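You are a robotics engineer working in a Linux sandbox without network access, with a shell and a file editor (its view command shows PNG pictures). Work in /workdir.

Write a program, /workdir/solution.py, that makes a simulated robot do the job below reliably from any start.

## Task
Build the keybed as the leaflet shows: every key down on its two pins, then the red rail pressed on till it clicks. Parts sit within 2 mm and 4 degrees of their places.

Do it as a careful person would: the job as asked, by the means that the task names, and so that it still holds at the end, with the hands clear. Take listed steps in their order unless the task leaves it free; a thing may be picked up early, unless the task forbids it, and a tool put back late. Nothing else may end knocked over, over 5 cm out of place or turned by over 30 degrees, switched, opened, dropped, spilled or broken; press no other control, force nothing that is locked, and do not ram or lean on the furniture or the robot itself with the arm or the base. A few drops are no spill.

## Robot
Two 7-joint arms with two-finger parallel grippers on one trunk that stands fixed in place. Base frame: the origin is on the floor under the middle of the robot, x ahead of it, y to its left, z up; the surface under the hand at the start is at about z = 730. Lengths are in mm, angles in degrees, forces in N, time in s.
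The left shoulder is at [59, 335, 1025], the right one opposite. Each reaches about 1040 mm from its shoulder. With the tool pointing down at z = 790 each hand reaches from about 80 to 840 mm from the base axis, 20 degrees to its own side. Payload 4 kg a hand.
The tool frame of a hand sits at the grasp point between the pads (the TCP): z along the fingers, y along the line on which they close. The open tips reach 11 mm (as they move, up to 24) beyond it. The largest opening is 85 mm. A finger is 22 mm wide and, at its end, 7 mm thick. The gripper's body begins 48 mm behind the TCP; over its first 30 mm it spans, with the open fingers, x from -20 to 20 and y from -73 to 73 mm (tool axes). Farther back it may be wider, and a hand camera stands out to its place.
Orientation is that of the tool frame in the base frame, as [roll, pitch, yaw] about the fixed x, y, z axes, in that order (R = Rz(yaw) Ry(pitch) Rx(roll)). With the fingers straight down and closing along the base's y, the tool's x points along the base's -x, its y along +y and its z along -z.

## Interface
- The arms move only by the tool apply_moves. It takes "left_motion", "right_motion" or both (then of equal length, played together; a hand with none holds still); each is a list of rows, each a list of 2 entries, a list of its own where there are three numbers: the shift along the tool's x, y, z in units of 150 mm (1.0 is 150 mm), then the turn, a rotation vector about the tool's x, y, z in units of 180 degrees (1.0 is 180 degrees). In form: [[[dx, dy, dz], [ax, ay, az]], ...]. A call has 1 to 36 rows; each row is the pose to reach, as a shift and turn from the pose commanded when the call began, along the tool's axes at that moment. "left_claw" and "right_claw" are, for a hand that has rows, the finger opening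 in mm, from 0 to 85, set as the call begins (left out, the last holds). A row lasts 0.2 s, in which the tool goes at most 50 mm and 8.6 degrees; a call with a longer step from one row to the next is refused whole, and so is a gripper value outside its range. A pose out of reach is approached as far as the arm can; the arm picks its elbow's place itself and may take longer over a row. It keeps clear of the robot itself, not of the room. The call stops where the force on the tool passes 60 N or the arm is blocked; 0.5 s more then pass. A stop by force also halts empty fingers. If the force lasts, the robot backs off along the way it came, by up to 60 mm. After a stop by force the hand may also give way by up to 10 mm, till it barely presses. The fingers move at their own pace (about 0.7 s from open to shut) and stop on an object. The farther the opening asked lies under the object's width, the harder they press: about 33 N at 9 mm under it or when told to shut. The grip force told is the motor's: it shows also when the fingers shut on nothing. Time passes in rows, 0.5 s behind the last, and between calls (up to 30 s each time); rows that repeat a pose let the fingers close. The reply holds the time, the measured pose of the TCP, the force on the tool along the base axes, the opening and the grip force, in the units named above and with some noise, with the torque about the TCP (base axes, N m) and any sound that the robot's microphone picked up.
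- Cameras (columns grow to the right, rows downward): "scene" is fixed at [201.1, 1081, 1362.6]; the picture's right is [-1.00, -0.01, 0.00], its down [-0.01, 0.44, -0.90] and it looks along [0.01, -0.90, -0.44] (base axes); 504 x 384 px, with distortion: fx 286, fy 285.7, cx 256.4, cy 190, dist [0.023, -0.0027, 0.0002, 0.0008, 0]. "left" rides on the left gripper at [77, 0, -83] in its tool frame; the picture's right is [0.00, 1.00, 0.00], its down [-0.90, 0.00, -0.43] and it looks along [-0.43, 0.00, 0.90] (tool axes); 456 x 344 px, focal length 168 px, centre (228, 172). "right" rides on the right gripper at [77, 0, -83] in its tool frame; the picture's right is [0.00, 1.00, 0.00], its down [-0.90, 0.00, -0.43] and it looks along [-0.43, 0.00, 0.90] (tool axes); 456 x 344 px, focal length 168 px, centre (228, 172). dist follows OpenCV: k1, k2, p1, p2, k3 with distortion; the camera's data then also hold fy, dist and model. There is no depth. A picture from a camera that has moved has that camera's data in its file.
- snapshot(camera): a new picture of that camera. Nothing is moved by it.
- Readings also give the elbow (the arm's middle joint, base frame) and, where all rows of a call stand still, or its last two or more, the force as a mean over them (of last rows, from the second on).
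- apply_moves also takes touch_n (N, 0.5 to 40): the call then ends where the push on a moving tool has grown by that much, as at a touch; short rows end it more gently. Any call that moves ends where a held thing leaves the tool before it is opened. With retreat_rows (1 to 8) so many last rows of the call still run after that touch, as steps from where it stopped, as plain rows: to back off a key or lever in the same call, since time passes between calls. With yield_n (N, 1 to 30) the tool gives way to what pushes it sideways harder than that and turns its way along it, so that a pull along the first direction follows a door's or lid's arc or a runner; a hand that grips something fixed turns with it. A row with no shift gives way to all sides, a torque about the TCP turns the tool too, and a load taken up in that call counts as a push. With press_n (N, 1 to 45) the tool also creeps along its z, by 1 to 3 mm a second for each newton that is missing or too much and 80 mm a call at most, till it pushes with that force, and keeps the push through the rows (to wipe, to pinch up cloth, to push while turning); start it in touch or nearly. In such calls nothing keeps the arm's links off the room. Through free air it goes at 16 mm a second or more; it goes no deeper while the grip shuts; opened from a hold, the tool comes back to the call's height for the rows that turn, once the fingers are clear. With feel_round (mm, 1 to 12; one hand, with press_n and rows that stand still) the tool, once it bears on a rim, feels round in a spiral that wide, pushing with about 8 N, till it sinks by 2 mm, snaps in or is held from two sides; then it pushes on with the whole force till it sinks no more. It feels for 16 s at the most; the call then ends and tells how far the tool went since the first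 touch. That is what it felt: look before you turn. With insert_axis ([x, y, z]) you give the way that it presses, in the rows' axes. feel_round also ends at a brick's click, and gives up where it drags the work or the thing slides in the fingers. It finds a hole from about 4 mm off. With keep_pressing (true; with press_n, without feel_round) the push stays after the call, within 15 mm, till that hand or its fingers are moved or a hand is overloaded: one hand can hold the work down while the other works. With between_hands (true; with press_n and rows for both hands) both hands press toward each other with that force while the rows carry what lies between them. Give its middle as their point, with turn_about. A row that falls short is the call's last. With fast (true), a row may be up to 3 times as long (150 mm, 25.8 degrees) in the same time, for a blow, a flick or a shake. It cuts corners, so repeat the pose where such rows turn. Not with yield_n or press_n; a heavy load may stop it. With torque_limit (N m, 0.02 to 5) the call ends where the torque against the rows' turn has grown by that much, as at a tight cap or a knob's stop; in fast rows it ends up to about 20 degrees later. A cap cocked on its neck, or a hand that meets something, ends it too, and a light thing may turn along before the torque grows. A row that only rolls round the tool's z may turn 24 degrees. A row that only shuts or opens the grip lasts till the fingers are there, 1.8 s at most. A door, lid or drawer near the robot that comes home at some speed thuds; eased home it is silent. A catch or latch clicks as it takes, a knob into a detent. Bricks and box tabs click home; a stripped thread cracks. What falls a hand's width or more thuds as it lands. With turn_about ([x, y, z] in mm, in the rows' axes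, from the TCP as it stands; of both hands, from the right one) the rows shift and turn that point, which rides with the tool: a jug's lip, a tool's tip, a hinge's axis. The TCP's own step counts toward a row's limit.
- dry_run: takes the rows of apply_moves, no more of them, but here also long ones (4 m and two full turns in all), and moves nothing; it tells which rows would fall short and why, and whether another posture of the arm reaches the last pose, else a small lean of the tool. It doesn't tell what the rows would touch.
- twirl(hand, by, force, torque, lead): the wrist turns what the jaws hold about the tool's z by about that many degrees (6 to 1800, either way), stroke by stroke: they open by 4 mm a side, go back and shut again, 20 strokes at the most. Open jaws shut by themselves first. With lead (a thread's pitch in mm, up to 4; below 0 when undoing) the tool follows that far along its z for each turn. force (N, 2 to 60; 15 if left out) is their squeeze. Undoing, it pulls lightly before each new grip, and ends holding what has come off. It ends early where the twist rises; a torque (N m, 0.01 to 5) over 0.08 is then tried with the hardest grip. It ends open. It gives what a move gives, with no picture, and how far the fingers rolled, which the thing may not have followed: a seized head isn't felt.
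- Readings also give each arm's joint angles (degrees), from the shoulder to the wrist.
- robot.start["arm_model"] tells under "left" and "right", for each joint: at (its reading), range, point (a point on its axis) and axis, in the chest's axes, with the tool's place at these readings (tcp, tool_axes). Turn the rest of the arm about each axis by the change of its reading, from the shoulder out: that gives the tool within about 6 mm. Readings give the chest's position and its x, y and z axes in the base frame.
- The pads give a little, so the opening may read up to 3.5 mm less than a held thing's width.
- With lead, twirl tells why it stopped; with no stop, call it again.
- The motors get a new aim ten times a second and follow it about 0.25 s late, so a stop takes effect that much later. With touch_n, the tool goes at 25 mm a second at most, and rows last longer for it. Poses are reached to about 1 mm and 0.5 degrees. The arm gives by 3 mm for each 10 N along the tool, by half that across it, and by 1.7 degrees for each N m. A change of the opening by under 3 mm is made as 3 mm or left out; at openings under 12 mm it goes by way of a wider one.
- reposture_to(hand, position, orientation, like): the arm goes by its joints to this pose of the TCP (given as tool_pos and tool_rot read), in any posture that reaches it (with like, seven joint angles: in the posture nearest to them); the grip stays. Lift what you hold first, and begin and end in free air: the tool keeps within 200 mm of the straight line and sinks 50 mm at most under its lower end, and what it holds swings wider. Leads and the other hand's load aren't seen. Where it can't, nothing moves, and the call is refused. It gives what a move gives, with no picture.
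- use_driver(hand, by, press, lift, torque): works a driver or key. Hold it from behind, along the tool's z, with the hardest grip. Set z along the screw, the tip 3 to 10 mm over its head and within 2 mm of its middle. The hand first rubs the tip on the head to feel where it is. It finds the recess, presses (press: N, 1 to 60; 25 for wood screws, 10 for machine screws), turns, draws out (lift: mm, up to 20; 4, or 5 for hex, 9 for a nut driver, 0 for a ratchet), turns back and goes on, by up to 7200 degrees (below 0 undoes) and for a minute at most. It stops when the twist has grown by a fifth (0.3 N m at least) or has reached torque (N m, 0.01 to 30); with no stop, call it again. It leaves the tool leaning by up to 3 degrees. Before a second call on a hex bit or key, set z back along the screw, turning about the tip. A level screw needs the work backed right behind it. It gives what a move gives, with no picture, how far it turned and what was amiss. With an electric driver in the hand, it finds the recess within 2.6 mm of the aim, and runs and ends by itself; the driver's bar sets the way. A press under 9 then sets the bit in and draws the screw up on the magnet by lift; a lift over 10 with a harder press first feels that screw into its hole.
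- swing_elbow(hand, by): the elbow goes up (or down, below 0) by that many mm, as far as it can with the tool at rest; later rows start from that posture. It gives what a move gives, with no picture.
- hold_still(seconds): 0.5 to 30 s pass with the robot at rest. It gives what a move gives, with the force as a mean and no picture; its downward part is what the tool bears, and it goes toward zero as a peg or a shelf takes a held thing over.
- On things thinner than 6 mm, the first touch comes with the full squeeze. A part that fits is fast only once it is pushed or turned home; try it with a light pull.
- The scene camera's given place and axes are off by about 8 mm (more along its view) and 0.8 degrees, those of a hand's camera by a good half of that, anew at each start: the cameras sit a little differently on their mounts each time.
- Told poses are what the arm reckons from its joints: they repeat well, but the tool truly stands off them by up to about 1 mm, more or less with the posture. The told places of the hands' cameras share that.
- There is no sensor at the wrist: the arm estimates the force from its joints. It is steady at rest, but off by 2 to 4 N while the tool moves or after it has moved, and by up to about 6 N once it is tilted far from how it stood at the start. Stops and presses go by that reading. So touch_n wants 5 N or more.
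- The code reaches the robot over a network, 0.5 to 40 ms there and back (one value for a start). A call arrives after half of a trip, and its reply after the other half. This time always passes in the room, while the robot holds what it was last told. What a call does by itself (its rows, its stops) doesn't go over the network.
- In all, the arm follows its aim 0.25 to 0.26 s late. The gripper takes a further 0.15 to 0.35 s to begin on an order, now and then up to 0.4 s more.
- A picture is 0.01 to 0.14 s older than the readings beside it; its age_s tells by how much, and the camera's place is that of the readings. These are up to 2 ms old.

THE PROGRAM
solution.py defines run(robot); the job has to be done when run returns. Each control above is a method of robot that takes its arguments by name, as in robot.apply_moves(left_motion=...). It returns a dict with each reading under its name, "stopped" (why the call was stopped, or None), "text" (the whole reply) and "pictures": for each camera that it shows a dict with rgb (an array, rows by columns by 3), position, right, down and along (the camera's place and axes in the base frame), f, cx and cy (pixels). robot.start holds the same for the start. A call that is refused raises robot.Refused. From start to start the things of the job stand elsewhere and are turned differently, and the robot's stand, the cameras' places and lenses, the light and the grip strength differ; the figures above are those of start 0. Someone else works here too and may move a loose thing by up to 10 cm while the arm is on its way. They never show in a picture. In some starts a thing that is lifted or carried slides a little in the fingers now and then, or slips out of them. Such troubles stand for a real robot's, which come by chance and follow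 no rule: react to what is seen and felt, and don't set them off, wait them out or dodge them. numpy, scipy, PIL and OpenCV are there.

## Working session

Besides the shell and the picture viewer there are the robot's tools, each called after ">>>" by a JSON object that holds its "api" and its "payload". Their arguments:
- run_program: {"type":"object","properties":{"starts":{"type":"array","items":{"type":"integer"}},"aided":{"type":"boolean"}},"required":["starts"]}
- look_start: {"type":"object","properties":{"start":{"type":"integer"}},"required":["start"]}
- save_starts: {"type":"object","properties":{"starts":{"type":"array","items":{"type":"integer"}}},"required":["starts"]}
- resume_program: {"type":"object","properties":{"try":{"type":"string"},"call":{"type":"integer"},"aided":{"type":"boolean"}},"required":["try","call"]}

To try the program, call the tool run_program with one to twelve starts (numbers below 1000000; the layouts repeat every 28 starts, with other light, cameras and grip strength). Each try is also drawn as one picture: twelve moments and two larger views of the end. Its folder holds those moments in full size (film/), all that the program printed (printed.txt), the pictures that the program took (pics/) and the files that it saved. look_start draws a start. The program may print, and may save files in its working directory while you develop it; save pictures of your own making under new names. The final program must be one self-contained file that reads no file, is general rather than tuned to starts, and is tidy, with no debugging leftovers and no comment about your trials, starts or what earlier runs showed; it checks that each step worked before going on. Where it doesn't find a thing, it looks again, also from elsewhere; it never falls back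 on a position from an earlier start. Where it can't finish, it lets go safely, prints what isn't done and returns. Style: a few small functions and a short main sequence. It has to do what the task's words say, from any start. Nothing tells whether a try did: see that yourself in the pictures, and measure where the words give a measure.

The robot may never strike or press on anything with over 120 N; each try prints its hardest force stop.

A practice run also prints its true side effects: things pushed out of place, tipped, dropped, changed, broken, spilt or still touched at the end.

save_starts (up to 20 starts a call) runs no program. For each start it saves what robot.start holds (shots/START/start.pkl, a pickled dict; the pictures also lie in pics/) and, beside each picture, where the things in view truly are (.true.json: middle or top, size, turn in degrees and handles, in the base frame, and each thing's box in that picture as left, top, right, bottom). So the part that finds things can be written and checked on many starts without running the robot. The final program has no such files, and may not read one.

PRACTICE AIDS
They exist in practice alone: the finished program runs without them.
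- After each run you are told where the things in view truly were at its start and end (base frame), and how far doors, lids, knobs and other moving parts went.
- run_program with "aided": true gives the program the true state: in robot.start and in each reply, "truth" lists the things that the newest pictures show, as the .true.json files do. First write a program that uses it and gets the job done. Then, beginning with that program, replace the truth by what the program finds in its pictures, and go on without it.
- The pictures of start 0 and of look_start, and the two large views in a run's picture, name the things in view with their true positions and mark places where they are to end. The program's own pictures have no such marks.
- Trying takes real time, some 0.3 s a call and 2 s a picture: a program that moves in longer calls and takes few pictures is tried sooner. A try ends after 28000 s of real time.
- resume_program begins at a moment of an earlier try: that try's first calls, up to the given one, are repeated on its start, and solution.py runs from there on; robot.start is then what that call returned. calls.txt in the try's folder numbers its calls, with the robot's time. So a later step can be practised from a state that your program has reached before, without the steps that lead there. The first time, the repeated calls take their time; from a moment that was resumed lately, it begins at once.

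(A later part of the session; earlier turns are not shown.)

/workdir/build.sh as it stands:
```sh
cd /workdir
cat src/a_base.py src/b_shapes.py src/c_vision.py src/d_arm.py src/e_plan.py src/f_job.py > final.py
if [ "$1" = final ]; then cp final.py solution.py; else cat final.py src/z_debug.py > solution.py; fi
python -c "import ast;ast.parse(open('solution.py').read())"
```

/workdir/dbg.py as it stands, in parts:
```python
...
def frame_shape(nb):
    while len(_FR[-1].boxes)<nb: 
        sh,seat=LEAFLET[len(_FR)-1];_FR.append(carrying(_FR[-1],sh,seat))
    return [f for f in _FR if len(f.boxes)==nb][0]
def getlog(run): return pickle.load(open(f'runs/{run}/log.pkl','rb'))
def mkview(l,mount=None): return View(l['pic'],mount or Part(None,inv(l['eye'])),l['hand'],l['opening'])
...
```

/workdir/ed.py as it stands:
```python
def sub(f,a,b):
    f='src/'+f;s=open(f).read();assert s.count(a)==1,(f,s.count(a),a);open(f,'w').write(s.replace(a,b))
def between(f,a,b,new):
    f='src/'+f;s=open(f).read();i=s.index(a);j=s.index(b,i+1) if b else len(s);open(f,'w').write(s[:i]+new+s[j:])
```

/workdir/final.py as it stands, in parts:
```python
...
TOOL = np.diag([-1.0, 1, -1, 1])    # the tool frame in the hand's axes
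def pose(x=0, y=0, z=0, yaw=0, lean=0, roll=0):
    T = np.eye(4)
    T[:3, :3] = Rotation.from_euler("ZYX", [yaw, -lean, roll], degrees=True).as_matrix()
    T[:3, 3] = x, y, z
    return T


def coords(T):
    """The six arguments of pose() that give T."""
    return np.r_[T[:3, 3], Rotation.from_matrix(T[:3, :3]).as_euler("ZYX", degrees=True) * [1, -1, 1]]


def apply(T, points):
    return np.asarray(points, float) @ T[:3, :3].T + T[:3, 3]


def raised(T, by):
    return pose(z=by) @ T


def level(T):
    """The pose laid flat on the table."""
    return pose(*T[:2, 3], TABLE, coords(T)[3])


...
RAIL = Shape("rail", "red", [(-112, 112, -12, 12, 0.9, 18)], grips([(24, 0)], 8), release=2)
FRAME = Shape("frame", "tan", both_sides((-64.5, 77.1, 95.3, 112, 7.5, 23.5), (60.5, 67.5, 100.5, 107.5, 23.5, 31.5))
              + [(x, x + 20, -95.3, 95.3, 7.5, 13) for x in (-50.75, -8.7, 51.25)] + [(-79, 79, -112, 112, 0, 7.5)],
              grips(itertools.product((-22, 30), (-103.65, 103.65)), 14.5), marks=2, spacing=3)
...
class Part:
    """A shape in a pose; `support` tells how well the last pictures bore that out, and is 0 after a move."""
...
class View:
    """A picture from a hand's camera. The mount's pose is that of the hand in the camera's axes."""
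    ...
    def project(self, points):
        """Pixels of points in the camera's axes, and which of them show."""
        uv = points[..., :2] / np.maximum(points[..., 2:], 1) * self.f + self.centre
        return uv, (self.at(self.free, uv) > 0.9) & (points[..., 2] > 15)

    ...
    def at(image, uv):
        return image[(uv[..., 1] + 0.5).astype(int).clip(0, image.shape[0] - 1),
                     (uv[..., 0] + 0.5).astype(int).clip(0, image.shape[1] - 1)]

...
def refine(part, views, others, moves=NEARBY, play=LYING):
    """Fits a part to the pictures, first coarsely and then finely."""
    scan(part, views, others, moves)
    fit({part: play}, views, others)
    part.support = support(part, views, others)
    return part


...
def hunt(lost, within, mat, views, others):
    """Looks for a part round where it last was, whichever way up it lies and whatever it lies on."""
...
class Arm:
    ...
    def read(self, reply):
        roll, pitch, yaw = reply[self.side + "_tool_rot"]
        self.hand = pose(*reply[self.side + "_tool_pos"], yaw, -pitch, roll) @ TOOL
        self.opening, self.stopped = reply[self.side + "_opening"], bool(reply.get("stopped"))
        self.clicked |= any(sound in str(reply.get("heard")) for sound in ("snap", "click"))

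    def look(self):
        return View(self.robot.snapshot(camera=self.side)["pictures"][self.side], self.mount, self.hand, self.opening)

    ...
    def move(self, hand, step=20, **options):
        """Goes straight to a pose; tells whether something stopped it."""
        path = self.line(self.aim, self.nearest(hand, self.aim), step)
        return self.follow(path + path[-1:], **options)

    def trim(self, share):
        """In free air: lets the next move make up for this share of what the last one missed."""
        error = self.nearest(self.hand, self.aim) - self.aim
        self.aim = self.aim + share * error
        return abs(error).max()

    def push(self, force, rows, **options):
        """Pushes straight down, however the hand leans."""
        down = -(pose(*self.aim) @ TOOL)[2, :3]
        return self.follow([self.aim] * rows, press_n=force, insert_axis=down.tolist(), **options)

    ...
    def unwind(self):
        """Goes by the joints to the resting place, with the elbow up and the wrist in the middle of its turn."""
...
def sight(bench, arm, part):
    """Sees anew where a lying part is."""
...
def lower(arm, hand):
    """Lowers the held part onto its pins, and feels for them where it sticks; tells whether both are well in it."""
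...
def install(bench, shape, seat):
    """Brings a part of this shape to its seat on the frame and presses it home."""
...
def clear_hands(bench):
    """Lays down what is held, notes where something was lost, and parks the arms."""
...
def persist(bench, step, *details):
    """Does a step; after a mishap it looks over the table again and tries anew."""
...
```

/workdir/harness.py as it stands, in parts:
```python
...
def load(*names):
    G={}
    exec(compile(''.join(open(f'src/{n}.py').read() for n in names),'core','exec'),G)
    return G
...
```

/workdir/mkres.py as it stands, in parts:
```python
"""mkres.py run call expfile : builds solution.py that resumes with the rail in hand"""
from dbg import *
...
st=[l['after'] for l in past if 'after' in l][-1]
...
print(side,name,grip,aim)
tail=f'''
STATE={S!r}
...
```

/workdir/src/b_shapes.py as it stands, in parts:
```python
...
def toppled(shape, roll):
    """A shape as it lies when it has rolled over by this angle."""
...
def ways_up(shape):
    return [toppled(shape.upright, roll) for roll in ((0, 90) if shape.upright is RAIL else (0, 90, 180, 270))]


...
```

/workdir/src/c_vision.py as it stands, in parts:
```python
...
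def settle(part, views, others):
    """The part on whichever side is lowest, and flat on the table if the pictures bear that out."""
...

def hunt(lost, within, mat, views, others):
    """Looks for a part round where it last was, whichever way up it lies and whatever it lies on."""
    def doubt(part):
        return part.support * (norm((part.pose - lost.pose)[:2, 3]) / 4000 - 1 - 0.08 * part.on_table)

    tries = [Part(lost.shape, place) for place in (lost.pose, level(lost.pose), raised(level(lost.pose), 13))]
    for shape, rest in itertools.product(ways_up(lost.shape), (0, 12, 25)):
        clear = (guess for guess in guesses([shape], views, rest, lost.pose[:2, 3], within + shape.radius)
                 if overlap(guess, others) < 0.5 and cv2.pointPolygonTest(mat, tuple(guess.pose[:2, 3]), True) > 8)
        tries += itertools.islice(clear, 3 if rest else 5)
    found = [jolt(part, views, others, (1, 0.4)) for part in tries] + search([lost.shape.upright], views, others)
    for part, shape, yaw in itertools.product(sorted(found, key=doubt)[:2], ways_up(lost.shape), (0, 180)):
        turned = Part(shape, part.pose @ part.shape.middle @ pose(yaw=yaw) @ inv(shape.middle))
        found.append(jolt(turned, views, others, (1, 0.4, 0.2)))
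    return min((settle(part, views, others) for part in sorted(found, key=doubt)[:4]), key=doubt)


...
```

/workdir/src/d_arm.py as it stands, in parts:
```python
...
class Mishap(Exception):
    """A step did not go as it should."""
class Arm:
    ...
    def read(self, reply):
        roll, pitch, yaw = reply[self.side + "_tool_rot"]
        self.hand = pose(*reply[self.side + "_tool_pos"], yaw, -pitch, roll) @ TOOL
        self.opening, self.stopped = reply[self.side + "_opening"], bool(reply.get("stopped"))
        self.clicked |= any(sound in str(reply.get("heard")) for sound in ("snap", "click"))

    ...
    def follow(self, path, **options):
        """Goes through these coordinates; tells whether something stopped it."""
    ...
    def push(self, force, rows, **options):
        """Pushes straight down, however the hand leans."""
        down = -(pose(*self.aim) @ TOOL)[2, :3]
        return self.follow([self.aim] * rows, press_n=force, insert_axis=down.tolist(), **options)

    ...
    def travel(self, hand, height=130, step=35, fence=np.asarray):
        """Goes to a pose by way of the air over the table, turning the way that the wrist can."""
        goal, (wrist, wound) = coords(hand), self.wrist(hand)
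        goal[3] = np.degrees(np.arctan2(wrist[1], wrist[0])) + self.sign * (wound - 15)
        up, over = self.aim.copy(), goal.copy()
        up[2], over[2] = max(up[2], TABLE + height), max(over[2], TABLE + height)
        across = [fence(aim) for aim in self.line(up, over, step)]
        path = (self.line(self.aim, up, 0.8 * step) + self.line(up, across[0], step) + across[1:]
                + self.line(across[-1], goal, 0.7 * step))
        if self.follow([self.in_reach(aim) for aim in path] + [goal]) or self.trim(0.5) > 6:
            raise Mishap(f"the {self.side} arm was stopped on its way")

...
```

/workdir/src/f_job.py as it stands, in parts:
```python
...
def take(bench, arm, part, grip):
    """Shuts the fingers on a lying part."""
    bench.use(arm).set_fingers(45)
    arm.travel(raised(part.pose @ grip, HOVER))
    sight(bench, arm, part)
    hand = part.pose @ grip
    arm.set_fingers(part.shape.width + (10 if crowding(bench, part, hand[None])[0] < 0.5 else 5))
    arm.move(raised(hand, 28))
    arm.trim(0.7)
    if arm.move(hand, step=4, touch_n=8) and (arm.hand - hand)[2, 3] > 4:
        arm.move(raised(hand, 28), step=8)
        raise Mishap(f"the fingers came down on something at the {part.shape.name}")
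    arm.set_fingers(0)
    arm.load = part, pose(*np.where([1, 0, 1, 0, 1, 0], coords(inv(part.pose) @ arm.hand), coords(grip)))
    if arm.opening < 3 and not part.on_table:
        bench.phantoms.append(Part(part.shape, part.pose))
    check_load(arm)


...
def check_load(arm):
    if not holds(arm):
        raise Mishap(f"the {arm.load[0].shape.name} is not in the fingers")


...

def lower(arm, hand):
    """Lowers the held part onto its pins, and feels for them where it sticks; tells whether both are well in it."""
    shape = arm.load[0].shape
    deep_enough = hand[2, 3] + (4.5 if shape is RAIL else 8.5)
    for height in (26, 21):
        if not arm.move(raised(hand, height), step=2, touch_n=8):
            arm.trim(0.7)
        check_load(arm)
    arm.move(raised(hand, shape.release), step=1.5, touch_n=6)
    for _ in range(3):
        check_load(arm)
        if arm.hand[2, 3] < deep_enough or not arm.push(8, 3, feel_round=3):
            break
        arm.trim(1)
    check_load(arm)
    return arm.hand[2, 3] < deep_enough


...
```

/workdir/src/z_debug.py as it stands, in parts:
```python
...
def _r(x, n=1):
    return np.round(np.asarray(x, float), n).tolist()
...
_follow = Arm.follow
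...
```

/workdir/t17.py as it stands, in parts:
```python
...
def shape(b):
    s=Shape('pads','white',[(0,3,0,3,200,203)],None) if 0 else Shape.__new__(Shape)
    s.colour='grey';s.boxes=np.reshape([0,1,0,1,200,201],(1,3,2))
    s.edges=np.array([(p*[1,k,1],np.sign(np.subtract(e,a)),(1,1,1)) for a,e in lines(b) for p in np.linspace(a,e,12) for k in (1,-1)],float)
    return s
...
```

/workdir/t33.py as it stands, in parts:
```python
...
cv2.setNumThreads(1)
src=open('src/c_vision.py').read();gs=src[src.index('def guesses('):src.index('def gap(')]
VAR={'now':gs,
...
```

```bash
cd /workdir && cat > mk283.py <<'E'
from dbg import *
exp=sys.argv[1]
L=getlog('027_start283');st=[l['after'] for l in L if 'after' in l][0]
S=dict(mounts={k:v.tolist() for k,v in st['mounts'].items()},mat=st['mat'].tolist(),wall=float(st['wall']),frame=pose(672,-43,730,-3.6).tolist(),nb=len(FRAME.boxes)+39,side='right',name='rail',grip=[12.0,0,34.4,0,30,0],aim=[0,0,0,-274,30,0])
src=open('mkres.py').read();tail=src[src.index("tail=f'''"):]
exec(tail)
E
cat > exp/e6.py <<'E'
def tr(r):
    return [(t["name"], t.get("centre"), {k: v for k, v in t.items() if k not in ("name", "centre", "size", "box", "handles")}) for t in r.get("truth", []) if t["name"] in ("key rail", "keybed frame")]
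def experiment(b, arm, part, grip, seat):
    r = b.robot
    print(_r(coords(arm.hand)), tr(r.start))
    b.frame.pose = arm.hand @ inv(grip) @ pose(z=-35) @ inv(seat); b.frame.pose = level(b.frame.pose)
    sight(b, arm, b.frame)
    hand = b.frame.pose @ seat @ grip
    print(lower(arm, hand), arm.reply["text"][:600])
    arm.look(); print(tr(r.snapshot(camera="scene")))
    print(open("log.txt").read())
E
python3 mk283.py exp/e6.py
```

```text
(no output)
```

>>> {"api": "resume_program", "payload": {"try": "026_start283", "call": 527, "aided": true}}

```text
start 283: the program ran to its end; ended at 1124 s after 8 calls; force stops 0; side effects: keybed rail is still touched; picture: runs/028_start283/film.png
truly, at the start (base frame, mm): keybed frame middle [691.0, -23.0, 747.0], turned -90.0 degrees; low c piano key middle [494.0, -41.0, 738.0], turned -75.0 degrees; black piano key middle [464.0, 199.0, 744.0], turned -99.0 degrees; d piano key middle [482.0, 100.0, 738.0], turned -89.0 degrees; black piano key middle [795.0, -189.0, 744.0], turned -99.0 degrees; e piano key middle [494.0, -202.0, 738.0], turned -90.0 degrees; f piano key middle [513.0, 146.0, 738.0], turned 89.0 degrees; black piano key middle [783.0, 196.0, 744.0], turned -46.0 degrees; g piano key middle [486.0, -328.0, 738.0], turned 151.0 degrees; black piano key middle [462.0, 283.0, 744.0], turned 48.0 degrees; a piano key middle [585.0, 285.0, 738.0], turned -103.0 degrees; black piano key middle [685.0, 178.0, 744.0], turned -92.0 degrees; b piano key middle [501.0, -141.0, 738.0], turned -95.0 degrees; high c piano key middle [493.0, 45.0, 738.0], turned -92.0 degrees; key rail middle [700.0, -335.0, 739.0], turned 126.0 degrees; claw arm middle [505.0, 401.0, 759.0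], turned -75.0 degrees
truly, at the end (base frame, mm): keybed frame middle [678.0, -24.0, 747.0], turned -94.0 degrees; low c piano key middle [686.0, 57.0, 751.0], turned -94.0 degrees; black piano key middle [706.0, -23.0, 757.0], turned -94.0 degrees; d piano key middle [685.0, 34.0, 751.0], turned -94.0 degrees; black piano key middle [704.0, -49.0, 757.0], turned -94.0 degrees; e piano key middle [684.0, 10.0, 751.0], turned -94.0 degrees; f piano key middle [682.0, -13.0, 751.0], turned -94.0 degrees; black piano key middle [703.0, -77.0, 757.0], turned -94.0 degrees; g piano key middle [681.0, -36.0, 751.0], turned -94.0 degrees; black piano key middle [709.0, 18.0, 757.0], turned -93.0 degrees; a piano key middle [679.0, -60.0, 751.0], turned -94.0 degrees; black piano key middle [710.0, 47.0, 757.0], turned -94.0 degrees; b piano key middle [678.0, -84.0, 751.0], turned -94.0 degrees; high c piano key middle [676.0, -107.0, 751.0], turned -93.0 degrees; key rail middle [742.0, -28.0, 764.0], turned -94.0 degrees; keybed leaflet middle [969.0, -68.0, 863.0], turned -93.0 degrees
truly, parts that move: brown mailer left front ear turns from 90 (shut) to 0 (open) degrees: -0 at the start, -0 to -0 on the way, -0 at the end; brown mailer left inner wall turns from 90 (shut) to 0 (open) degrees: -0 at the start, -0 to -0 on the way, -0 at the end; brown mailer left lid wing turns from 90 (shut) to 0 (open) degrees: 0 at the start, 0 to 0 on the way, 0 at the end
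yaw': -94.0, 'tilt': 0, 'foot_top_z': [730.0, 764.0]}), ('key rail', [742.0, -29.0, 796.0], {'yaw': -94.0, 'tilt': 2, 'foot_top_z': [783.0, 808.0]})]
True time_s: 1123.6
left_tool_pos: [329.8, 480.2, 980.1]
left_tool_rot: [180.0, -0.1, -90.0]
left_contact_force: [0.9, 0.7, -0.1]
left_mean force: [0.46, 0.39, -0.77]
left_moment: [-0.02, 0.08, 0.21]
left_opening: 0.0
left_finger_force: 17.1
left_joint angles: [-58.2, 6.6, -31.5, 113.8, 3.9, 60.7, 114.9]
left_elbow: [78.1, 372.0, 1443.1]
right_tool_pos: [742.4, -16.9, 791.3]
right_tool_rot: [-179.4, 29.5, -93.1]
right_contact_force: [3.3, 0.9, 2.0]
right_mean force: [1.31, 0.67, 9.22]
right_moment: [-0.29, 0.42, 0.1]
right_opening: 24.1
right_finger_force: 20.9
right_joint angles: [7.6, 71.4, -20.3
[('keybed frame', [678.0, -24.0, 747.0], {'yaw': -94.0, 'tilt': 0, 'foot_top_z': [730.0, 764.0]}), ('key rail', [742.0, -28.0, 764.0], {'yaw': -94.0, 'tilt': 1, 'foot_top_z': [754.0, 775.0]})]
[1]   refine view 0 frame moved [-0.6, 0.4, -0.0, 0.1, -0.0, 0.0] at [677.8, -25.3, 730.0, -3.6, -0.0, 0.0] support 0.57
[1]   refine view 0 frame moved [-0.6, 0.4, -0.0, 0.1, -0.0, 0.0] at [677.8, -25.3, 730.0, -3.6, -0.0, 0.0] support 0.57
[2]   follow right [742.4, -17.4, 813.9, -273.6, 30.0, 0.0] {'touch_n': 8} err [-0.1, -0.5, 0.3, -0.1, -0.1, -0.0] stop  F [2.1, 1.6, 1.2] open 24.1 
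[3]   follow right [742.4, -17.4, 808.9, -273.6, 30.0, 0.0] {'touch_n': 8} err [-0.3, 0.2, -0.6, -0.1, -0.1, -0.0] stop  F [3.0, 1.9, 0.7] open 24.1 
[4]   follow right [742.4, -17.4, 789.9, -273.6, 30.0, 0.0] {'touch_n': 6} err [3.4, -0.2, 4.7, 0.0, -0.0, 0.0] stop row 13 (right hand): the force on the tool change F [2.8, 2.5, 1.9] open 24.1 
[4] set_on [0.6, -0.2, 7.8, 0.0, -0.0, -0.0] True
[5]   follow right [742.4, -17.4, 795.7, -273.7, 30.0, 0.0] {'press_n': 8, 'insert_axis': [0.49968539975402426, -1.9900651409887615e-05, 0.866206961918816], 'feel_round': 3} err [-1.0, 0.5, -0.9, 0.7, 0.7, -0.9] stop row 3 (right hand): it sank and bears again, or i F [1.9, 1.2, 2.5] open 24.1 
[5] felt [0.1, -0.2, 6.4, 0.2, 0.7, -1.1] ): it sank and bears again, or is held fro
[6]   follow right [741.9, -17.7, 794.4, -272.8, 30.7, -1.3] {'press_n': 8, 'insert_axis': [0.5105429179116057, 0.01950775530903201, 0.8596309536383075], 'feel_round': 3} err [-0.9, -0.4, -3.1, -0.2, -1.2, 0.5] stop row 3 (right hand): it sank and bears again, or i F [3.3, 0.9, 2.0] open 24.1 
[6] felt [0.2, -0.3, 3.5, 0.2, -0.5, -0.5] ): it sank and bears again, or is held fro
```

```bash
cd /workdir && cat > exp/e7.py <<'E'
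def tr(r):
    return [(t["name"], t.get("centre"), {k: v for k, v in t.items() if k not in ("name", "centre", "size", "box", "handles")}) for t in r.get("truth", []) if t["name"] in ("key rail", "keybed frame")]
def experiment(b, arm, part, grip, seat):
    r = b.robot
    print(r.start["stopped"], r.start["right_contact_force"], r.start.get("right_mean force"))
    print(_r(coords(arm.hand)), _r(coords(inv(pose(677.8,-25.3,730,-3.6) @ seat) @ arm.hand @ inv(grip))))
    arm.look(); print(tr(r.snapshot(camera="scene")))
E
python3 mk283.py exp/e7.py
```

```text
(no output)
```

>>> {"api": "resume_program", "payload": {"try": "026_start283", "call": 531, "aided": true}}

```text
start 283: the program ran to its end; ended at 1117 s after 2 calls; force stops 0; side effects: keybed rail is still touched; picture: runs/029_start283/film.png
truly, at the start (base frame, mm): keybed frame middle [691.0, -23.0, 747.0], turned -90.0 degrees; low c piano key middle [494.0, -41.0, 738.0], turned -75.0 degrees; black piano key middle [464.0, 199.0, 744.0], turned -99.0 degrees; d piano key middle [482.0, 100.0, 738.0], turned -89.0 degrees; black piano key middle [795.0, -189.0, 744.0], turned -99.0 degrees; e piano key middle [494.0, -202.0, 738.0], turned -90.0 degrees; f piano key middle [513.0, 146.0, 738.0], turned 89.0 degrees; black piano key middle [783.0, 196.0, 744.0], turned -46.0 degrees; g piano key middle [486.0, -328.0, 738.0], turned 151.0 degrees; black piano key middle [462.0, 283.0, 744.0], turned 48.0 degrees; a piano key middle [585.0, 285.0, 738.0], turned -103.0 degrees; black piano key middle [685.0, 178.0, 744.0], turned -92.0 degrees; b piano key middle [501.0, -141.0, 738.0], turned -95.0 degrees; high c piano key middle [493.0, 45.0, 738.0], turned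 -92.0 degrees; key rail middle [700.0, -335.0, 739.0], turned 126.0 degrees; claw arm middle [505.0, 401.0, 759.0], turned -75.0 degrees
truly, at the end (base frame, mm): keybed frame middle [678.0, -24.0, 747.0], turned -94.0 degrees; low c piano key middle [686.0, 57.0, 751.0], turned -94.0 degrees; black piano key middle [706.0, -23.0, 757.0], turned -94.0 degrees; d piano key middle [685.0, 34.0, 751.0], turned -93.0 degrees; black piano key middle [704.0, -49.0, 757.0], turned -94.0 degrees; e piano key middle [684.0, 10.0, 751.0], turned -94.0 degrees; f piano key middle [682.0, -13.0, 751.0], turned -94.0 degrees; black piano key middle [703.0, -77.0, 757.0], turned -94.0 degrees; g piano key middle [681.0, -36.0, 751.0], turned -94.0 degrees; black piano key middle [709.0, 18.0, 757.0], turned -93.0 degrees; a piano key middle [679.0, -60.0, 751.0], turned -94.0 degrees; black piano key middle [710.0, 47.0, 757.0], turned -94.0 degrees; b piano key middle [678.0, -84.0, 751.0], turned -94.0 degrees; high c piano key middle [676.0, -107.0, 751.0], turned -93.0 degrees; key rail middle [742.0, -29.0, 765.0], turned -94.0 degrees; keybed leaflet middle [969.0, -68.0, 863.0], turned -93.0 degrees
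stopped in row 3 (right hand): it sank and bears again, or is held from two sides; the commanded pose is now the measured one [2.8, 2.0, 1.7] [2.72, 0.02, 9.11]
[740.8, -17.5, 794.9, 88.6, 30.6, -3.1] [0.1, -0.1, 6.9, 0.7, 0.6, -2.7]
[('keybed frame', [678.0, -24.0, 747.0], {'yaw': -94.0, 'tilt': 0, 'foot_top_z': [730.0, 764.0]}), ('key rail', [742.0, -29.0, 765.0], {'yaw': -94.0, 'tilt': 3, 'foot_top_z': [754.0, 777.0]})]
```

```bash
cd /workdir && cat > t31.py <<'E'
from dbg import *
import json,glob
from PIL import Image
def cam(p):
    c=pose();c[:3,:3]=Rotation.from_matrix(np.transpose([p['right'],p['down'],p['along']])).as_matrix();c[:3,3]=p['position'];return c
L=getlog('027_start283');st=[l['after'] for l in L if 'after' in l][0]
TOLD={l['side']:inv(cam(l['pic']))@l['hand'] for l in L};M={k:Part(None,v) for k,v in st['mounts'].items()}
def views(a,b):
    V=[]
    for f in sorted(glob.glob('runs/026_start283/pics/*.png')):
        n,side=os.path.basename(f)[:-4].split('_')
        if a<=int(n)<=b:
            p=json.load(open(f[:-3]+'json'));p['rgb']=np.array(Image.open(f).convert('RGB'))
            V.append(View(p,M[side],cam(p)@TOLD[side],85))
    return V
def dark(rail,views,z,sign):
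    up=rail.pose@rail.shape.turn;out=[]
    for view,x in itertools.product(views,(-104,104)):
        T=inv(view.camera)@up@pose(x,0,z);eye=inv(T)[:3,3]
        uv,shown=view.project(apply(T,[(0,0,0),(0,-8.5,0),(0,8.5,0)]))
        if shown.all() and sign*eye[2]/norm(eye)>0.3 and norm(eye)<400:
            r=view.at(view.image,uv)[:,0];out.append((round(1-r[0]/r[1:].min(),2),int(norm(eye)),round(sign*eye[2]/norm(eye),1)))
    return out
if __name__=='__main__':
  fr=frame_shape(len(FRAME.boxes)+39)
  for a,b in((594,636),(667,709),(756,798),(1299,1340)):
    V=views(a,b);F=refine(Part(fr,pose(556,-94,730,57)),V,[])
    r=hunt(Part(RAIL,pose(590,26,730,-40)),110,st['mat'],V,[F])
    print(len(V),coords(F.pose).round(),coords(r.pose).round(),coords(r.shape.turn)[5],round(r.support,2))
    print(' under',[(float(a),b,float(c)) for a,b,c in dark(r,V,0.9,-1)]);print(' top',[(float(a),b,float(c)) for a,b,c in dark(r,V,18,1)])
  for f in sorted(glob.glob('runs/025_*/log.pkl')):
    L=getlog(f.split('/')[1]);s=[l['after'] for l in L if 'after' in l][0];m={k:Part(None,v) for k,v in s['mounts'].items()}
    V=[mkview(l,m[l['side']]) for l in L[:20]];r=Part(RAIL,[p[2] for p in s['loose'] if p[0]=='rail'][0])
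    d=np.array(dark(r,V,18,1));print(f[5:18],len(d),np.percentile(d[:,0],[0,50,100]).round(2))
E
python3 t31.py
```

```text
20 [556. -93. 730.  57.  -0.   0.] [621.   0. 730. 144.   0.   0.] 89.99999999999999 0.43
 under [(-0.23000000417232513, 273, 0.4), (-0.23000000417232513, 331, 0.6), (-0.10999999940395355, 269, 0.4), (-0.10000000149011612, 381, 0.4)]
 top [(0.30000001192092896, 321, 0.5), (-0.03999999910593033, 294, 0.5)]
20 [556. -93. 730.  57.  -0.  -0.] [643.  -1. 730. 140.   0.  -0.] 0.0 0.47
 under []
 top [(0.7200000286102295, 373, 0.7), (0.6100000143051147, 257, 1.0), (0.8299999833106995, 291, 0.8), (0.7599999904632568, 248, 1.0), (0.75, 278, 0.9), (0.7099999785423279, 313, 0.8), (0.7300000190734863, 291, 0.8), (0.7300000190734863, 272, 0.9), (0.36000001430511475, 338, 0.8), (0.6399999856948853, 303, 0.8), (0.5600000023841858, 258, 0.9), (0.5400000214576721, 250, 1.0), (0.4000000059604645, 273, 1.0), (0.550000011920929, 380, 0.6)]
20 [556. -94. 730.  57.   0.   0.] [637.  -0. 730. -40.   0.  -0.] 0.0 0.47
 under []
 top [(0.5099999904632568, 253, 1.0), (0.800000011920929, 322, 0.7), (0.6800000071525574, 275, 0.8), (0.7599999904632568, 242, 1.0), (0.7900000214576721, 322, 0.8), (0.75, 318, 0.7), (0.7200000286102295, 278, 0.8), (0.5899999737739563, 326, 0.8), (0.6299999952316284, 259, 0.9), (0.6600000262260437, 244, 1.0), (0.5799999833106995, 275, 1.0)]
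20 [555. -95. 730.  57.   0.   0.] [640.  -0. 730. -40.  -0.   0.] 0.0 0.47
 under []
 top [(0.5, 251, 1.0), (0.8299999833106995, 299, 0.8), (0.7400000095367432, 281, 0.8), (0.7200000286102295, 244, 1.0), (0.7900000214576721, 321, 0.8), (0.75, 314, 0.8), (0.7599999904632568, 267, 0.9), (0.6100000143051147, 304, 0.8), (0.41999998688697815, 338, 0.8), (0.5299999713897705, 259, 0.9), (0.5, 247, 1.0), (0.2199999988079071, 275, 1.0)]
025_start101/ 10 [-0.08 -0.01  0.  ]
025_start102/ 11 [-0.07 -0.04  0.  ]
025_start107/ 11 [-0.1  -0.04 -0.02]
025_start109/ 11 [-0.12 -0.02  0.  ]
025_start111/ 9 [-0.06 -0.04  0.  ]
025_start84/l 11 [-0.17 -0.05 -0.01]
025_start88/l 10 [-0.11 -0.03  0.01]
025_start93/l 7 [-0.09 -0.07  0.01]
025_start94/l 12 [-0.21 -0.03  0.  ]
025_start96/l 8 [-0.09 -0.03 -0.01]
025_start98/l 12 [-0.1  -0.04  0.  ]
025_start99/l 8 [-0.03 -0.02  0.  ]
```

```bash
cd /workdir && cat > exp/e8.py <<'E'
def tr(r):
    return [(t["name"][-5:], t.get("centre"), t["tilt"], t["foot_top_z"]) for t in r.get("truth", []) if t["name"] in ("key rail", "keybed frame")]
def experiment(b, arm, part, grip, seat):
    r = b.robot
    b.frame.pose = pose(677.8,-25.3,730,-3.6)
    hand = b.frame.pose @ seat @ grip
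    def show(tag):
        print(tag, _r(coords(grip @ inv(hand) @ arm.hand @ inv(grip))), arm.reply["right_contact_force"], arm.reply["time_s"], (arm.reply["stopped"] or "")[27:60])
    def pull(n, rows=3):
        up = (pose(*arm.aim) @ TOOL)[2, :3]
        _follow(arm, [arm.aim] * rows, press_n=n, insert_axis=up.tolist()); show(f"pull{n}")
    off = b.frame.pose @ seat @ pose(6) @ grip
    for n in (5, 7):
        arm.move(raised(off, 21), step=3); arm.trim(1); arm.move(raised(off, 21), step=3)
        arm.move(raised(off, 2), step=1.5, touch_n=6); show("on top")
        arm.push(8, 3); show("pushed")
        pull(n); arm.trim(1)
    arm.move(raised(hand, 30), step=3); arm.trim(1)
    print(lower(arm, hand)); show("lowered")
    pull(5); print(tr(r.snapshot(camera="scene"))); arm.trim(1)
    arm.push(8, 3); show("pushed")
    pull(7); print(tr(r.snapshot(camera="scene"))); arm.trim(1)
    pull(9); print(tr(r.snapshot(camera="scene"))); arm.trim(1)
E
python3 mk283.py exp/e8.py
```

```text
(no output)
```

>>> {"api": "resume_program", "payload": {"try": "026_start283", "call": 527, "aided": true}}

```text
start 283: the program ran to its end; ended at 1138 s after 22 calls; force stops 0; side effects: keybed rail is still touched; picture: runs/030_start283/film.png
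truly, at the start (base frame, mm): keybed frame middle [691.0, -23.0, 747.0], turned -90.0 degrees; low c piano key middle [494.0, -41.0, 738.0], turned -75.0 degrees; black piano key middle [464.0, 199.0, 744.0], turned -99.0 degrees; d piano key middle [482.0, 100.0, 738.0], turned -89.0 degrees; black piano key middle [795.0, -189.0, 744.0], turned -99.0 degrees; e piano key middle [494.0, -202.0, 738.0], turned -90.0 degrees; f piano key middle [513.0, 146.0, 738.0], turned 89.0 degrees; black piano key middle [783.0, 196.0, 744.0], turned -46.0 degrees; g piano key middle [486.0, -328.0, 738.0], turned 151.0 degrees; black piano key middle [462.0, 283.0, 744.0], turned 48.0 degrees; a piano key middle [585.0, 285.0, 738.0], turned -103.0 degrees; black piano key middle [685.0, 178.0, 744.0], turned -92.0 degrees; b piano key middle [501.0, -141.0, 738.0], turned -95.0 degrees; high c piano key middle [493.0, 45.0, 738.0], turned -92.0 degrees; key rail middle [700.0, -335.0, 739.0], turned 126.0 degrees; claw arm middle [505.0, 401.0, 759.0], turned -75.0 degrees
truly, at the end (base frame, mm): keybed frame middle [678.0, -25.0, 747.0], turned -94.0 degrees; low c piano key middle [686.0, 56.0, 752.0], turned -94.0 degrees; black piano key middle [705.0, -24.0, 757.0], turned -94.0 degrees; d piano key middle [685.0, 33.0, 752.0], turned -94.0 degrees; black piano key middle [703.0, -50.0, 757.0], turned -94.0 degrees; e piano key middle [684.0, 9.0, 752.0], turned -94.0 degrees; f piano key middle [682.0, -14.0, 752.0], turned -94.0 degrees; black piano key middle [702.0, -78.0, 757.0], turned -94.0 degrees; g piano key middle [680.0, -37.0, 752.0], turned -94.0 degrees; black piano key middle [708.0, 17.0, 757.0], turned -94.0 degrees; a piano key middle [679.0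, -61.0, 752.0], turned -94.0 degrees; black piano key middle [710.0, 46.0, 757.0], turned -94.0 degrees; b piano key middle [677.0, -85.0, 752.0], turned -94.0 degrees; high c piano key middle [676.0, -108.0, 752.0], turned -94.0 degrees; key rail middle [742.0, -28.0, 778.0], turned -94.0 degrees; keybed leaflet middle [969.0, -68.0, 863.0], turned -93.0 degrees
on top [5.8, -0.5, 12.3, -0.1, -0.2, -0.0] [2.7, 2.0, 3.1] 1102.3 d): the force on the tool changed
pushed [5.8, -0.5, 12.3, 0.0, -0.2, 0.0] [1.4, 1.4, 6.6] 1103.4 
pull5 [5.5, -0.1, 21.1, 0.0, -0.1, 0.0] [1.5, 1.7, -0.2] 1104.5 
on top [5.9, -0.4, 12.1, 0.4, -0.0, -0.0] [2.5, 0.8, 3.3] 1108.7 d): the force on the tool changed
pushed [6.0, -0.6, 12.1, 0.5, 0.1, -0.0] [1.2, 0.1, 6.8] 1109.8 
pull7 [5.7, -0.2, 24.6, 0.4, -0.1, 0.0] [1.9, 1.5, 1.3] 1110.9 
True
lowered [-0.1, -0.3, 3.2, 0.4, 1.1, -0.3] [0.6, 1.3, 2.5] 1133.0 d): it sank and bears again, or i
pull5 [0.1, 0.0, 4.4, 0.4, 0.9, -0.3] [4.3, 3.4, -6.1] 1134.1 
[('frame', [678.0, -25.0, 747.0], 0, [730.0, 765.0]), (' rail', [742.0, -29.0, 766.0], 1, [755.0, 777.0])]
pushed [-0.0, -0.2, 3.9, 0.3, 0.9, -0.4] [-2.7, -0.5, 9.3] 1135.3 
pull7 [0.1, 0.2, 6.7, 0.4, 0.6, -0.3] [4.0, 3.4, -6.7] 1136.4 
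[('frame', [678.0, -25.0, 748.0], 1, [730.0, 766.0]), (' rail', [741.0, -29.0, 769.0], 2, [756.0, 781.0])]
pull9 [0.9, 0.3, 14.6, 0.3, 0.8, -0.3] [4.3, 5.0, -6.3] 1137.5 
[('frame', [678.0, -25.0, 747.0], 0, [730.0, 765.0]), (' rail', [742.0, -28.0, 778.0], 7, [754.0, 801.0])]
```

```bash
cd /workdir && python3 - <<'E'
from ed import *
sub('b_shapes.py','''    return [toppled(shape.upright, roll) for roll in ((0, 90) if shape.upright is RAIL else (0, 90, 180, 270))]''',
'''    return [toppled(shape.upright, roll) for roll in (0, 90, 180, 270)]''')
sub('c_vision.py','''def hunt(lost,''','''def hollowness(rail, views):
    """How much darker than their rims the places of the rail's holes are; middling if its underside does not show."""
    darkness = []
    for view, x in itertools.product(views, (-104, 104)):
        to_camera = inv(view.camera) @ rail.pose @ rail.shape.turn @ pose(x, 0, 0.9)
        uv, shown = view.project(apply(to_camera, [(0, 0, 0), (0, -8.5, 0), (0, 8.5, 0)]))
        eye, red = inv(to_camera)[:3, 3], view.at(view.image, uv)[:, 0] + 5
        if shown.all() and norm(eye) < min(400, -3.3 * eye[2]):
            darkness.append(1 - red[0] / red[1:].min())
    return np.median(darkness or [0.15])


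def by_holes(rail, views):
    """The rail's outline is the same after half a roll; its holes tell which way up it lies."""
    shapes = ways_up(rail.shape)
    other = shapes[shapes.index(rail.shape) - 2]
    rolled = Part(other, rail.pose @ rail.shape.middle @ inv(other.middle))
    rolled.pose, rolled.support = level(rolled.pose) if rail.on_table else rolled.pose, rail.support
    return max(rail, rolled, key=lambda part: hollowness(part, views))


def hunt(lost,''')
sub('c_vision.py','''    return min((settle(part, views, others) for part in sorted(found, key=doubt)[:4]), key=doubt)''',
'''    best = min((settle(part, views, others) for part in sorted(found, key=doubt)[:4]), key=doubt)
    return by_holes(best, views) if lost.shape.upright is RAIL else best''')
sub('d_arm.py','''reply[self.side + "_opening"], bool(reply.get("stopped"))''','''reply[self.side + "_opening"], reply.get("stopped")''')
sub('d_arm.py','''raise Mishap(f"the {self.side} arm was stopped on its way")''','''raise Mishap(f"the {self.side} arm did not arrive: {self.stopped or 'it fell short'}")''')
sub('d_arm.py','''        """Pushes straight down, however the hand leans."""
        down = -(pose(*self.aim) @ TOOL)[2, :3]
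        return self.follow([self.aim] * rows, press_n=force, insert_axis=down.tolist(), **options)''',
'''        """Pushes straight down (with a force below 0, pulls straight up), however the hand leans."""
        way = -np.sign(force) * (pose(*self.aim) @ TOOL)[2, :3]
        return self.follow([self.aim] * rows, press_n=abs(force), insert_axis=way.tolist(), **options)''')
sub('f_job.py','''def lower(arm, hand):''','''def sticks(arm):
    """Pulls lightly; tells whether the held part is fast."""
    height = arm.hand[2, 3]
    arm.push(-5, 6)
    arm.trim(1)
    return arm.hand[2, 3] < height + 6


def lower(arm, hand):''')
sub('f_job.py','''    check_load(arm)
    return arm.hand[2, 3] < deep_enough''','''    check_load(arm)
    return arm.hand[2, 3] < deep_enough or (shape is RAIL and sticks(arm))''')
E
sed -i "s/if 'MISHAP' in l: ev.append.*/if 'MISHAP' in l: ev.append(f'{n}:!{cur} '+('SLIP' if 'held thing' in l or ('on its way' in l and 'held thing' in last) else l.split('MISHAP ')[1].strip()[:90]))/" summ.py
cat > t32.py <<'E'
from t31 import *
fr=frame_shape(len(FRAME.boxes)+39)
for a,b in((594,636),(667,709),(756,798),(1299,1340)):
    V=views(a,b);F=refine(Part(fr,pose(556,-94,730,57)),V,[])
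    for lost in (Part(RAIL,pose(590,26,730,-40)),Part(toppled(RAIL,180),pose(600,0,730,10))):
        t=time.time();r=hunt(lost,110,st['mat'],V,[F])
        print(coords(r.pose).round(1),round(coords(r.shape.turn)[5]),round(r.support,2),r.on_table,coords(r.pose@r.shape.turn).round(),round(time.time()-t))
for f in sorted(glob.glob('runs/025_*/log.pkl'))[:6]:
    L=getlog(f.split('/')[1]);s=[l['after'] for l in L if 'after' in l][0];m={k:Part(None,v) for k,v in s['mounts'].items()}
    V=[mkview(l,m[l['side']]) for l in L[:20]];r=Part(RAIL,[p[2] for p in s['loose'] if p[0]=='rail'][0])
    h=hunt(Part(RAIL,pose(30,20)@r.pose),110,s['mat'],V,[Part(FRAME,s['frame'][1])]);print(f[5:18],coords(inv(r.pose)@h.pose).round(1),h.ready,round(h.support,2))
E
python3 t32.py
```

```text
Still running in the background as job /tmp/bash_jobs.1000/9a17c0a5545b (pid 8733).
```

```bash
cat /tmp/bash_jobs.1000/9a17c0a5545b/stdout /tmp/bash_jobs.1000/9a17c0a5545b/stderr
```

```text
[632.1  15.7 730.  143.9   0.    0. ] -90 0.43 True [632.  16. 742. 144.   0. -90.] 60
[632.1  15.7 730.  -36.1  -0.    0. ] 90 0.43 True [632.  16. 742. -36.  -0.  90.] 64
[642.5  -1.3 730.  140.1  -0.    0. ] 180 0.47 True [643.  -1. 748. 140.  -0. 180.] 60
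[642.5  -1.3 730.  140.1  -0.    0. ] 180 0.47 True [643.  -1. 748. 140.  -0. 180.] 45
[ 6.371e+02 -2.000e-01  7.300e+02  1.399e+02 -0.000e+00  0.000e+00] 180 0.47 True [637.  -0. 748. 140.  -0. 180.] 45
[ 6.371e+02 -2.000e-01  7.300e+02  1.399e+02 -0.000e+00  0.000e+00] 180 0.47 True [637.  -0. 748. 140.  -0. 180.] 49
[ 6.402e+02 -1.000e-01  7.300e+02 -4.010e+01 -0.000e+00  0.000e+00] 180 0.47 True [640.  -0. 748. -40.  -0. 180.] 47
[ 6.402e+02 -1.000e-01  7.300e+02 -4.010e+01 -0.000e+00  0.000e+00] 180 0.47 True [640.  -0. 748. -40.  -0. 180.] 47
025_start101/ [   0.3   -0.    -0.5 -180.     0.     0. ] True 0.63
025_start102/ [  -0.    -0.    -0.2 -180.     0.    -0. ] True 0.64
025_start107/ [-0.1  0.2  0.1 -0.  -0.  -0. ] True 0.54
025_start109/ [-0.1 -0.4 -0.2  0.1 -0.   0. ] True 0.6
025_start111/ [ 0.  -0.  -0.1 -0.   0.   0. ] True 0.63
025_start84/l [-1.000e-01 -0.000e+00 -2.000e-01 -1.799e+02  0.000e+00 -0.000e+00] True 0.52
```

```bash
cd /workdir && cat > exp/e9.py <<'E'
def experiment(b, arm, part, grip, seat):
    arm.load = None
    for a in b.arms:
        a.aim = coords(a.hand); a.parked = False
        a.unwind(); a.parked = True
    b.frame.pose = pose(556, -94, 730, 57)
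    part.pose, part.support = pose(640, 0, 730, -40), 0
    state = []
    def step(b, *d):
        if not state:
            state.append(1); raise Mishap("test")
        install(b, *d)
    persist(b, step, RAIL, seat)
    clear_hands(b)
    b.robot.snapshot(camera="scene")
E
python3 mk283.py exp/e9.py
```

```text
(no output)
```

>>> {"api": "resume_program", "payload": {"try": "026_start283", "call": 654, "aided": false}}

```text
start 283: the program ran to its end; ended at 1853 s after 206 calls; force stops 0; side effects: none; picture: runs/031_start283/film.png
truly, at the start (base frame, mm): keybed frame middle [691.0, -23.0, 747.0], turned -90.0 degrees; low c piano key middle [494.0, -41.0, 738.0], turned -75.0 degrees; black piano key middle [464.0, 199.0, 744.0], turned -99.0 degrees; d piano key middle [482.0, 100.0, 738.0], turned -89.0 degrees; black piano key middle [795.0, -189.0, 744.0], turned -99.0 degrees; e piano key middle [494.0, -202.0, 738.0], turned -90.0 degrees; f piano key middle [513.0, 146.0, 738.0], turned 89.0 degrees; black piano key middle [783.0, 196.0, 744.0], turned -46.0 degrees; g piano key middle [486.0, -328.0, 738.0], turned 151.0 degrees; black piano key middle [462.0, 283.0, 744.0], turned 48.0 degrees; a piano key middle [585.0, 285.0, 738.0], turned -103.0 degrees; black piano key middle [685.0, 178.0, 744.0], turned -92.0 degrees; b piano key middle [501.0, -141.0, 738.0], turned -95.0 degrees; high c piano key middle [493.0, 45.0, 738.0], turned -92.0 degrees; key rail middle [700.0, -335.0, 739.0], turned 126.0 degrees; claw arm middle [505.0, 401.0, 759.0], turned -75.0 degrees
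truly, at the end (base frame, mm): keybed frame middle [557.0, -92.0, 747.0], turned -33.0 degrees; low c piano key middle [489.0, -45.0, 751.0], turned -33.0 degrees; black piano key middle [569.0, -68.0, 757.0], turned -33.0 degrees; d piano key middle [509.0, -58.0, 751.0], turned -33.0 degrees; black piano key middle [592.0, -81.0, 757.0], turned -33.0 degrees; e piano key middle [529.0, -71.0, 751.0], turned -34.0 degrees; f piano key middle [548.0, -83.0, 751.0], turned -34.0 degrees; black piano key middle [614.0, -97.0, 757.0], turned -33.0 degrees; g piano key middle [568.0, -96.0, 751.0], turned -33.0 degrees; black piano key middle [534.0, -45.0, 757.0], turned -33.0 degrees; a piano key middle [588.0, -109.0, 751.0], turned -34.0 degrees; black piano key middle [511.0, -29.0, 757.0], turned -33.0 degrees; b piano key middle [608.0, -122.0, 751.0], turned -33.0 degrees; high c piano key middle [627.0, -135.0, 751.0], turned -33.0 degrees; key rail middle [592.0, -38.0, 763.0], turned -33.0 degrees; brown mailer left front ear middle [475.0, -474.0, 731.0], turned to -0.0 degrees (shut 90.0, open 0.0)
truly, parts that move: brown mailer left front ear turns from 90 (shut) to 0 (open) degrees: -0 at the start, -0 to -0 on the way, -0 at the end; brown mailer left inner wall turns from 90 (shut) to 0 (open) degrees: -0 at the start, -0 to -0 on the way, -0 at the end; brown mailer left lid wing turns from 90 (shut) to 0 (open) degrees: 0 at the start, 0 to 0 on the way, 0 at the end
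Trying again: test
```

```bash
cd /workdir && sh build.sh && python3 summ.py 031 && awk 'length>120' final.py | head
```

```text
start283 h 0..0 xy sd [0. 0.] 2:!None test; 53:HANDOVER; 121:HANDOVER; felt3.1?; 202:snap; P33:0.1
```

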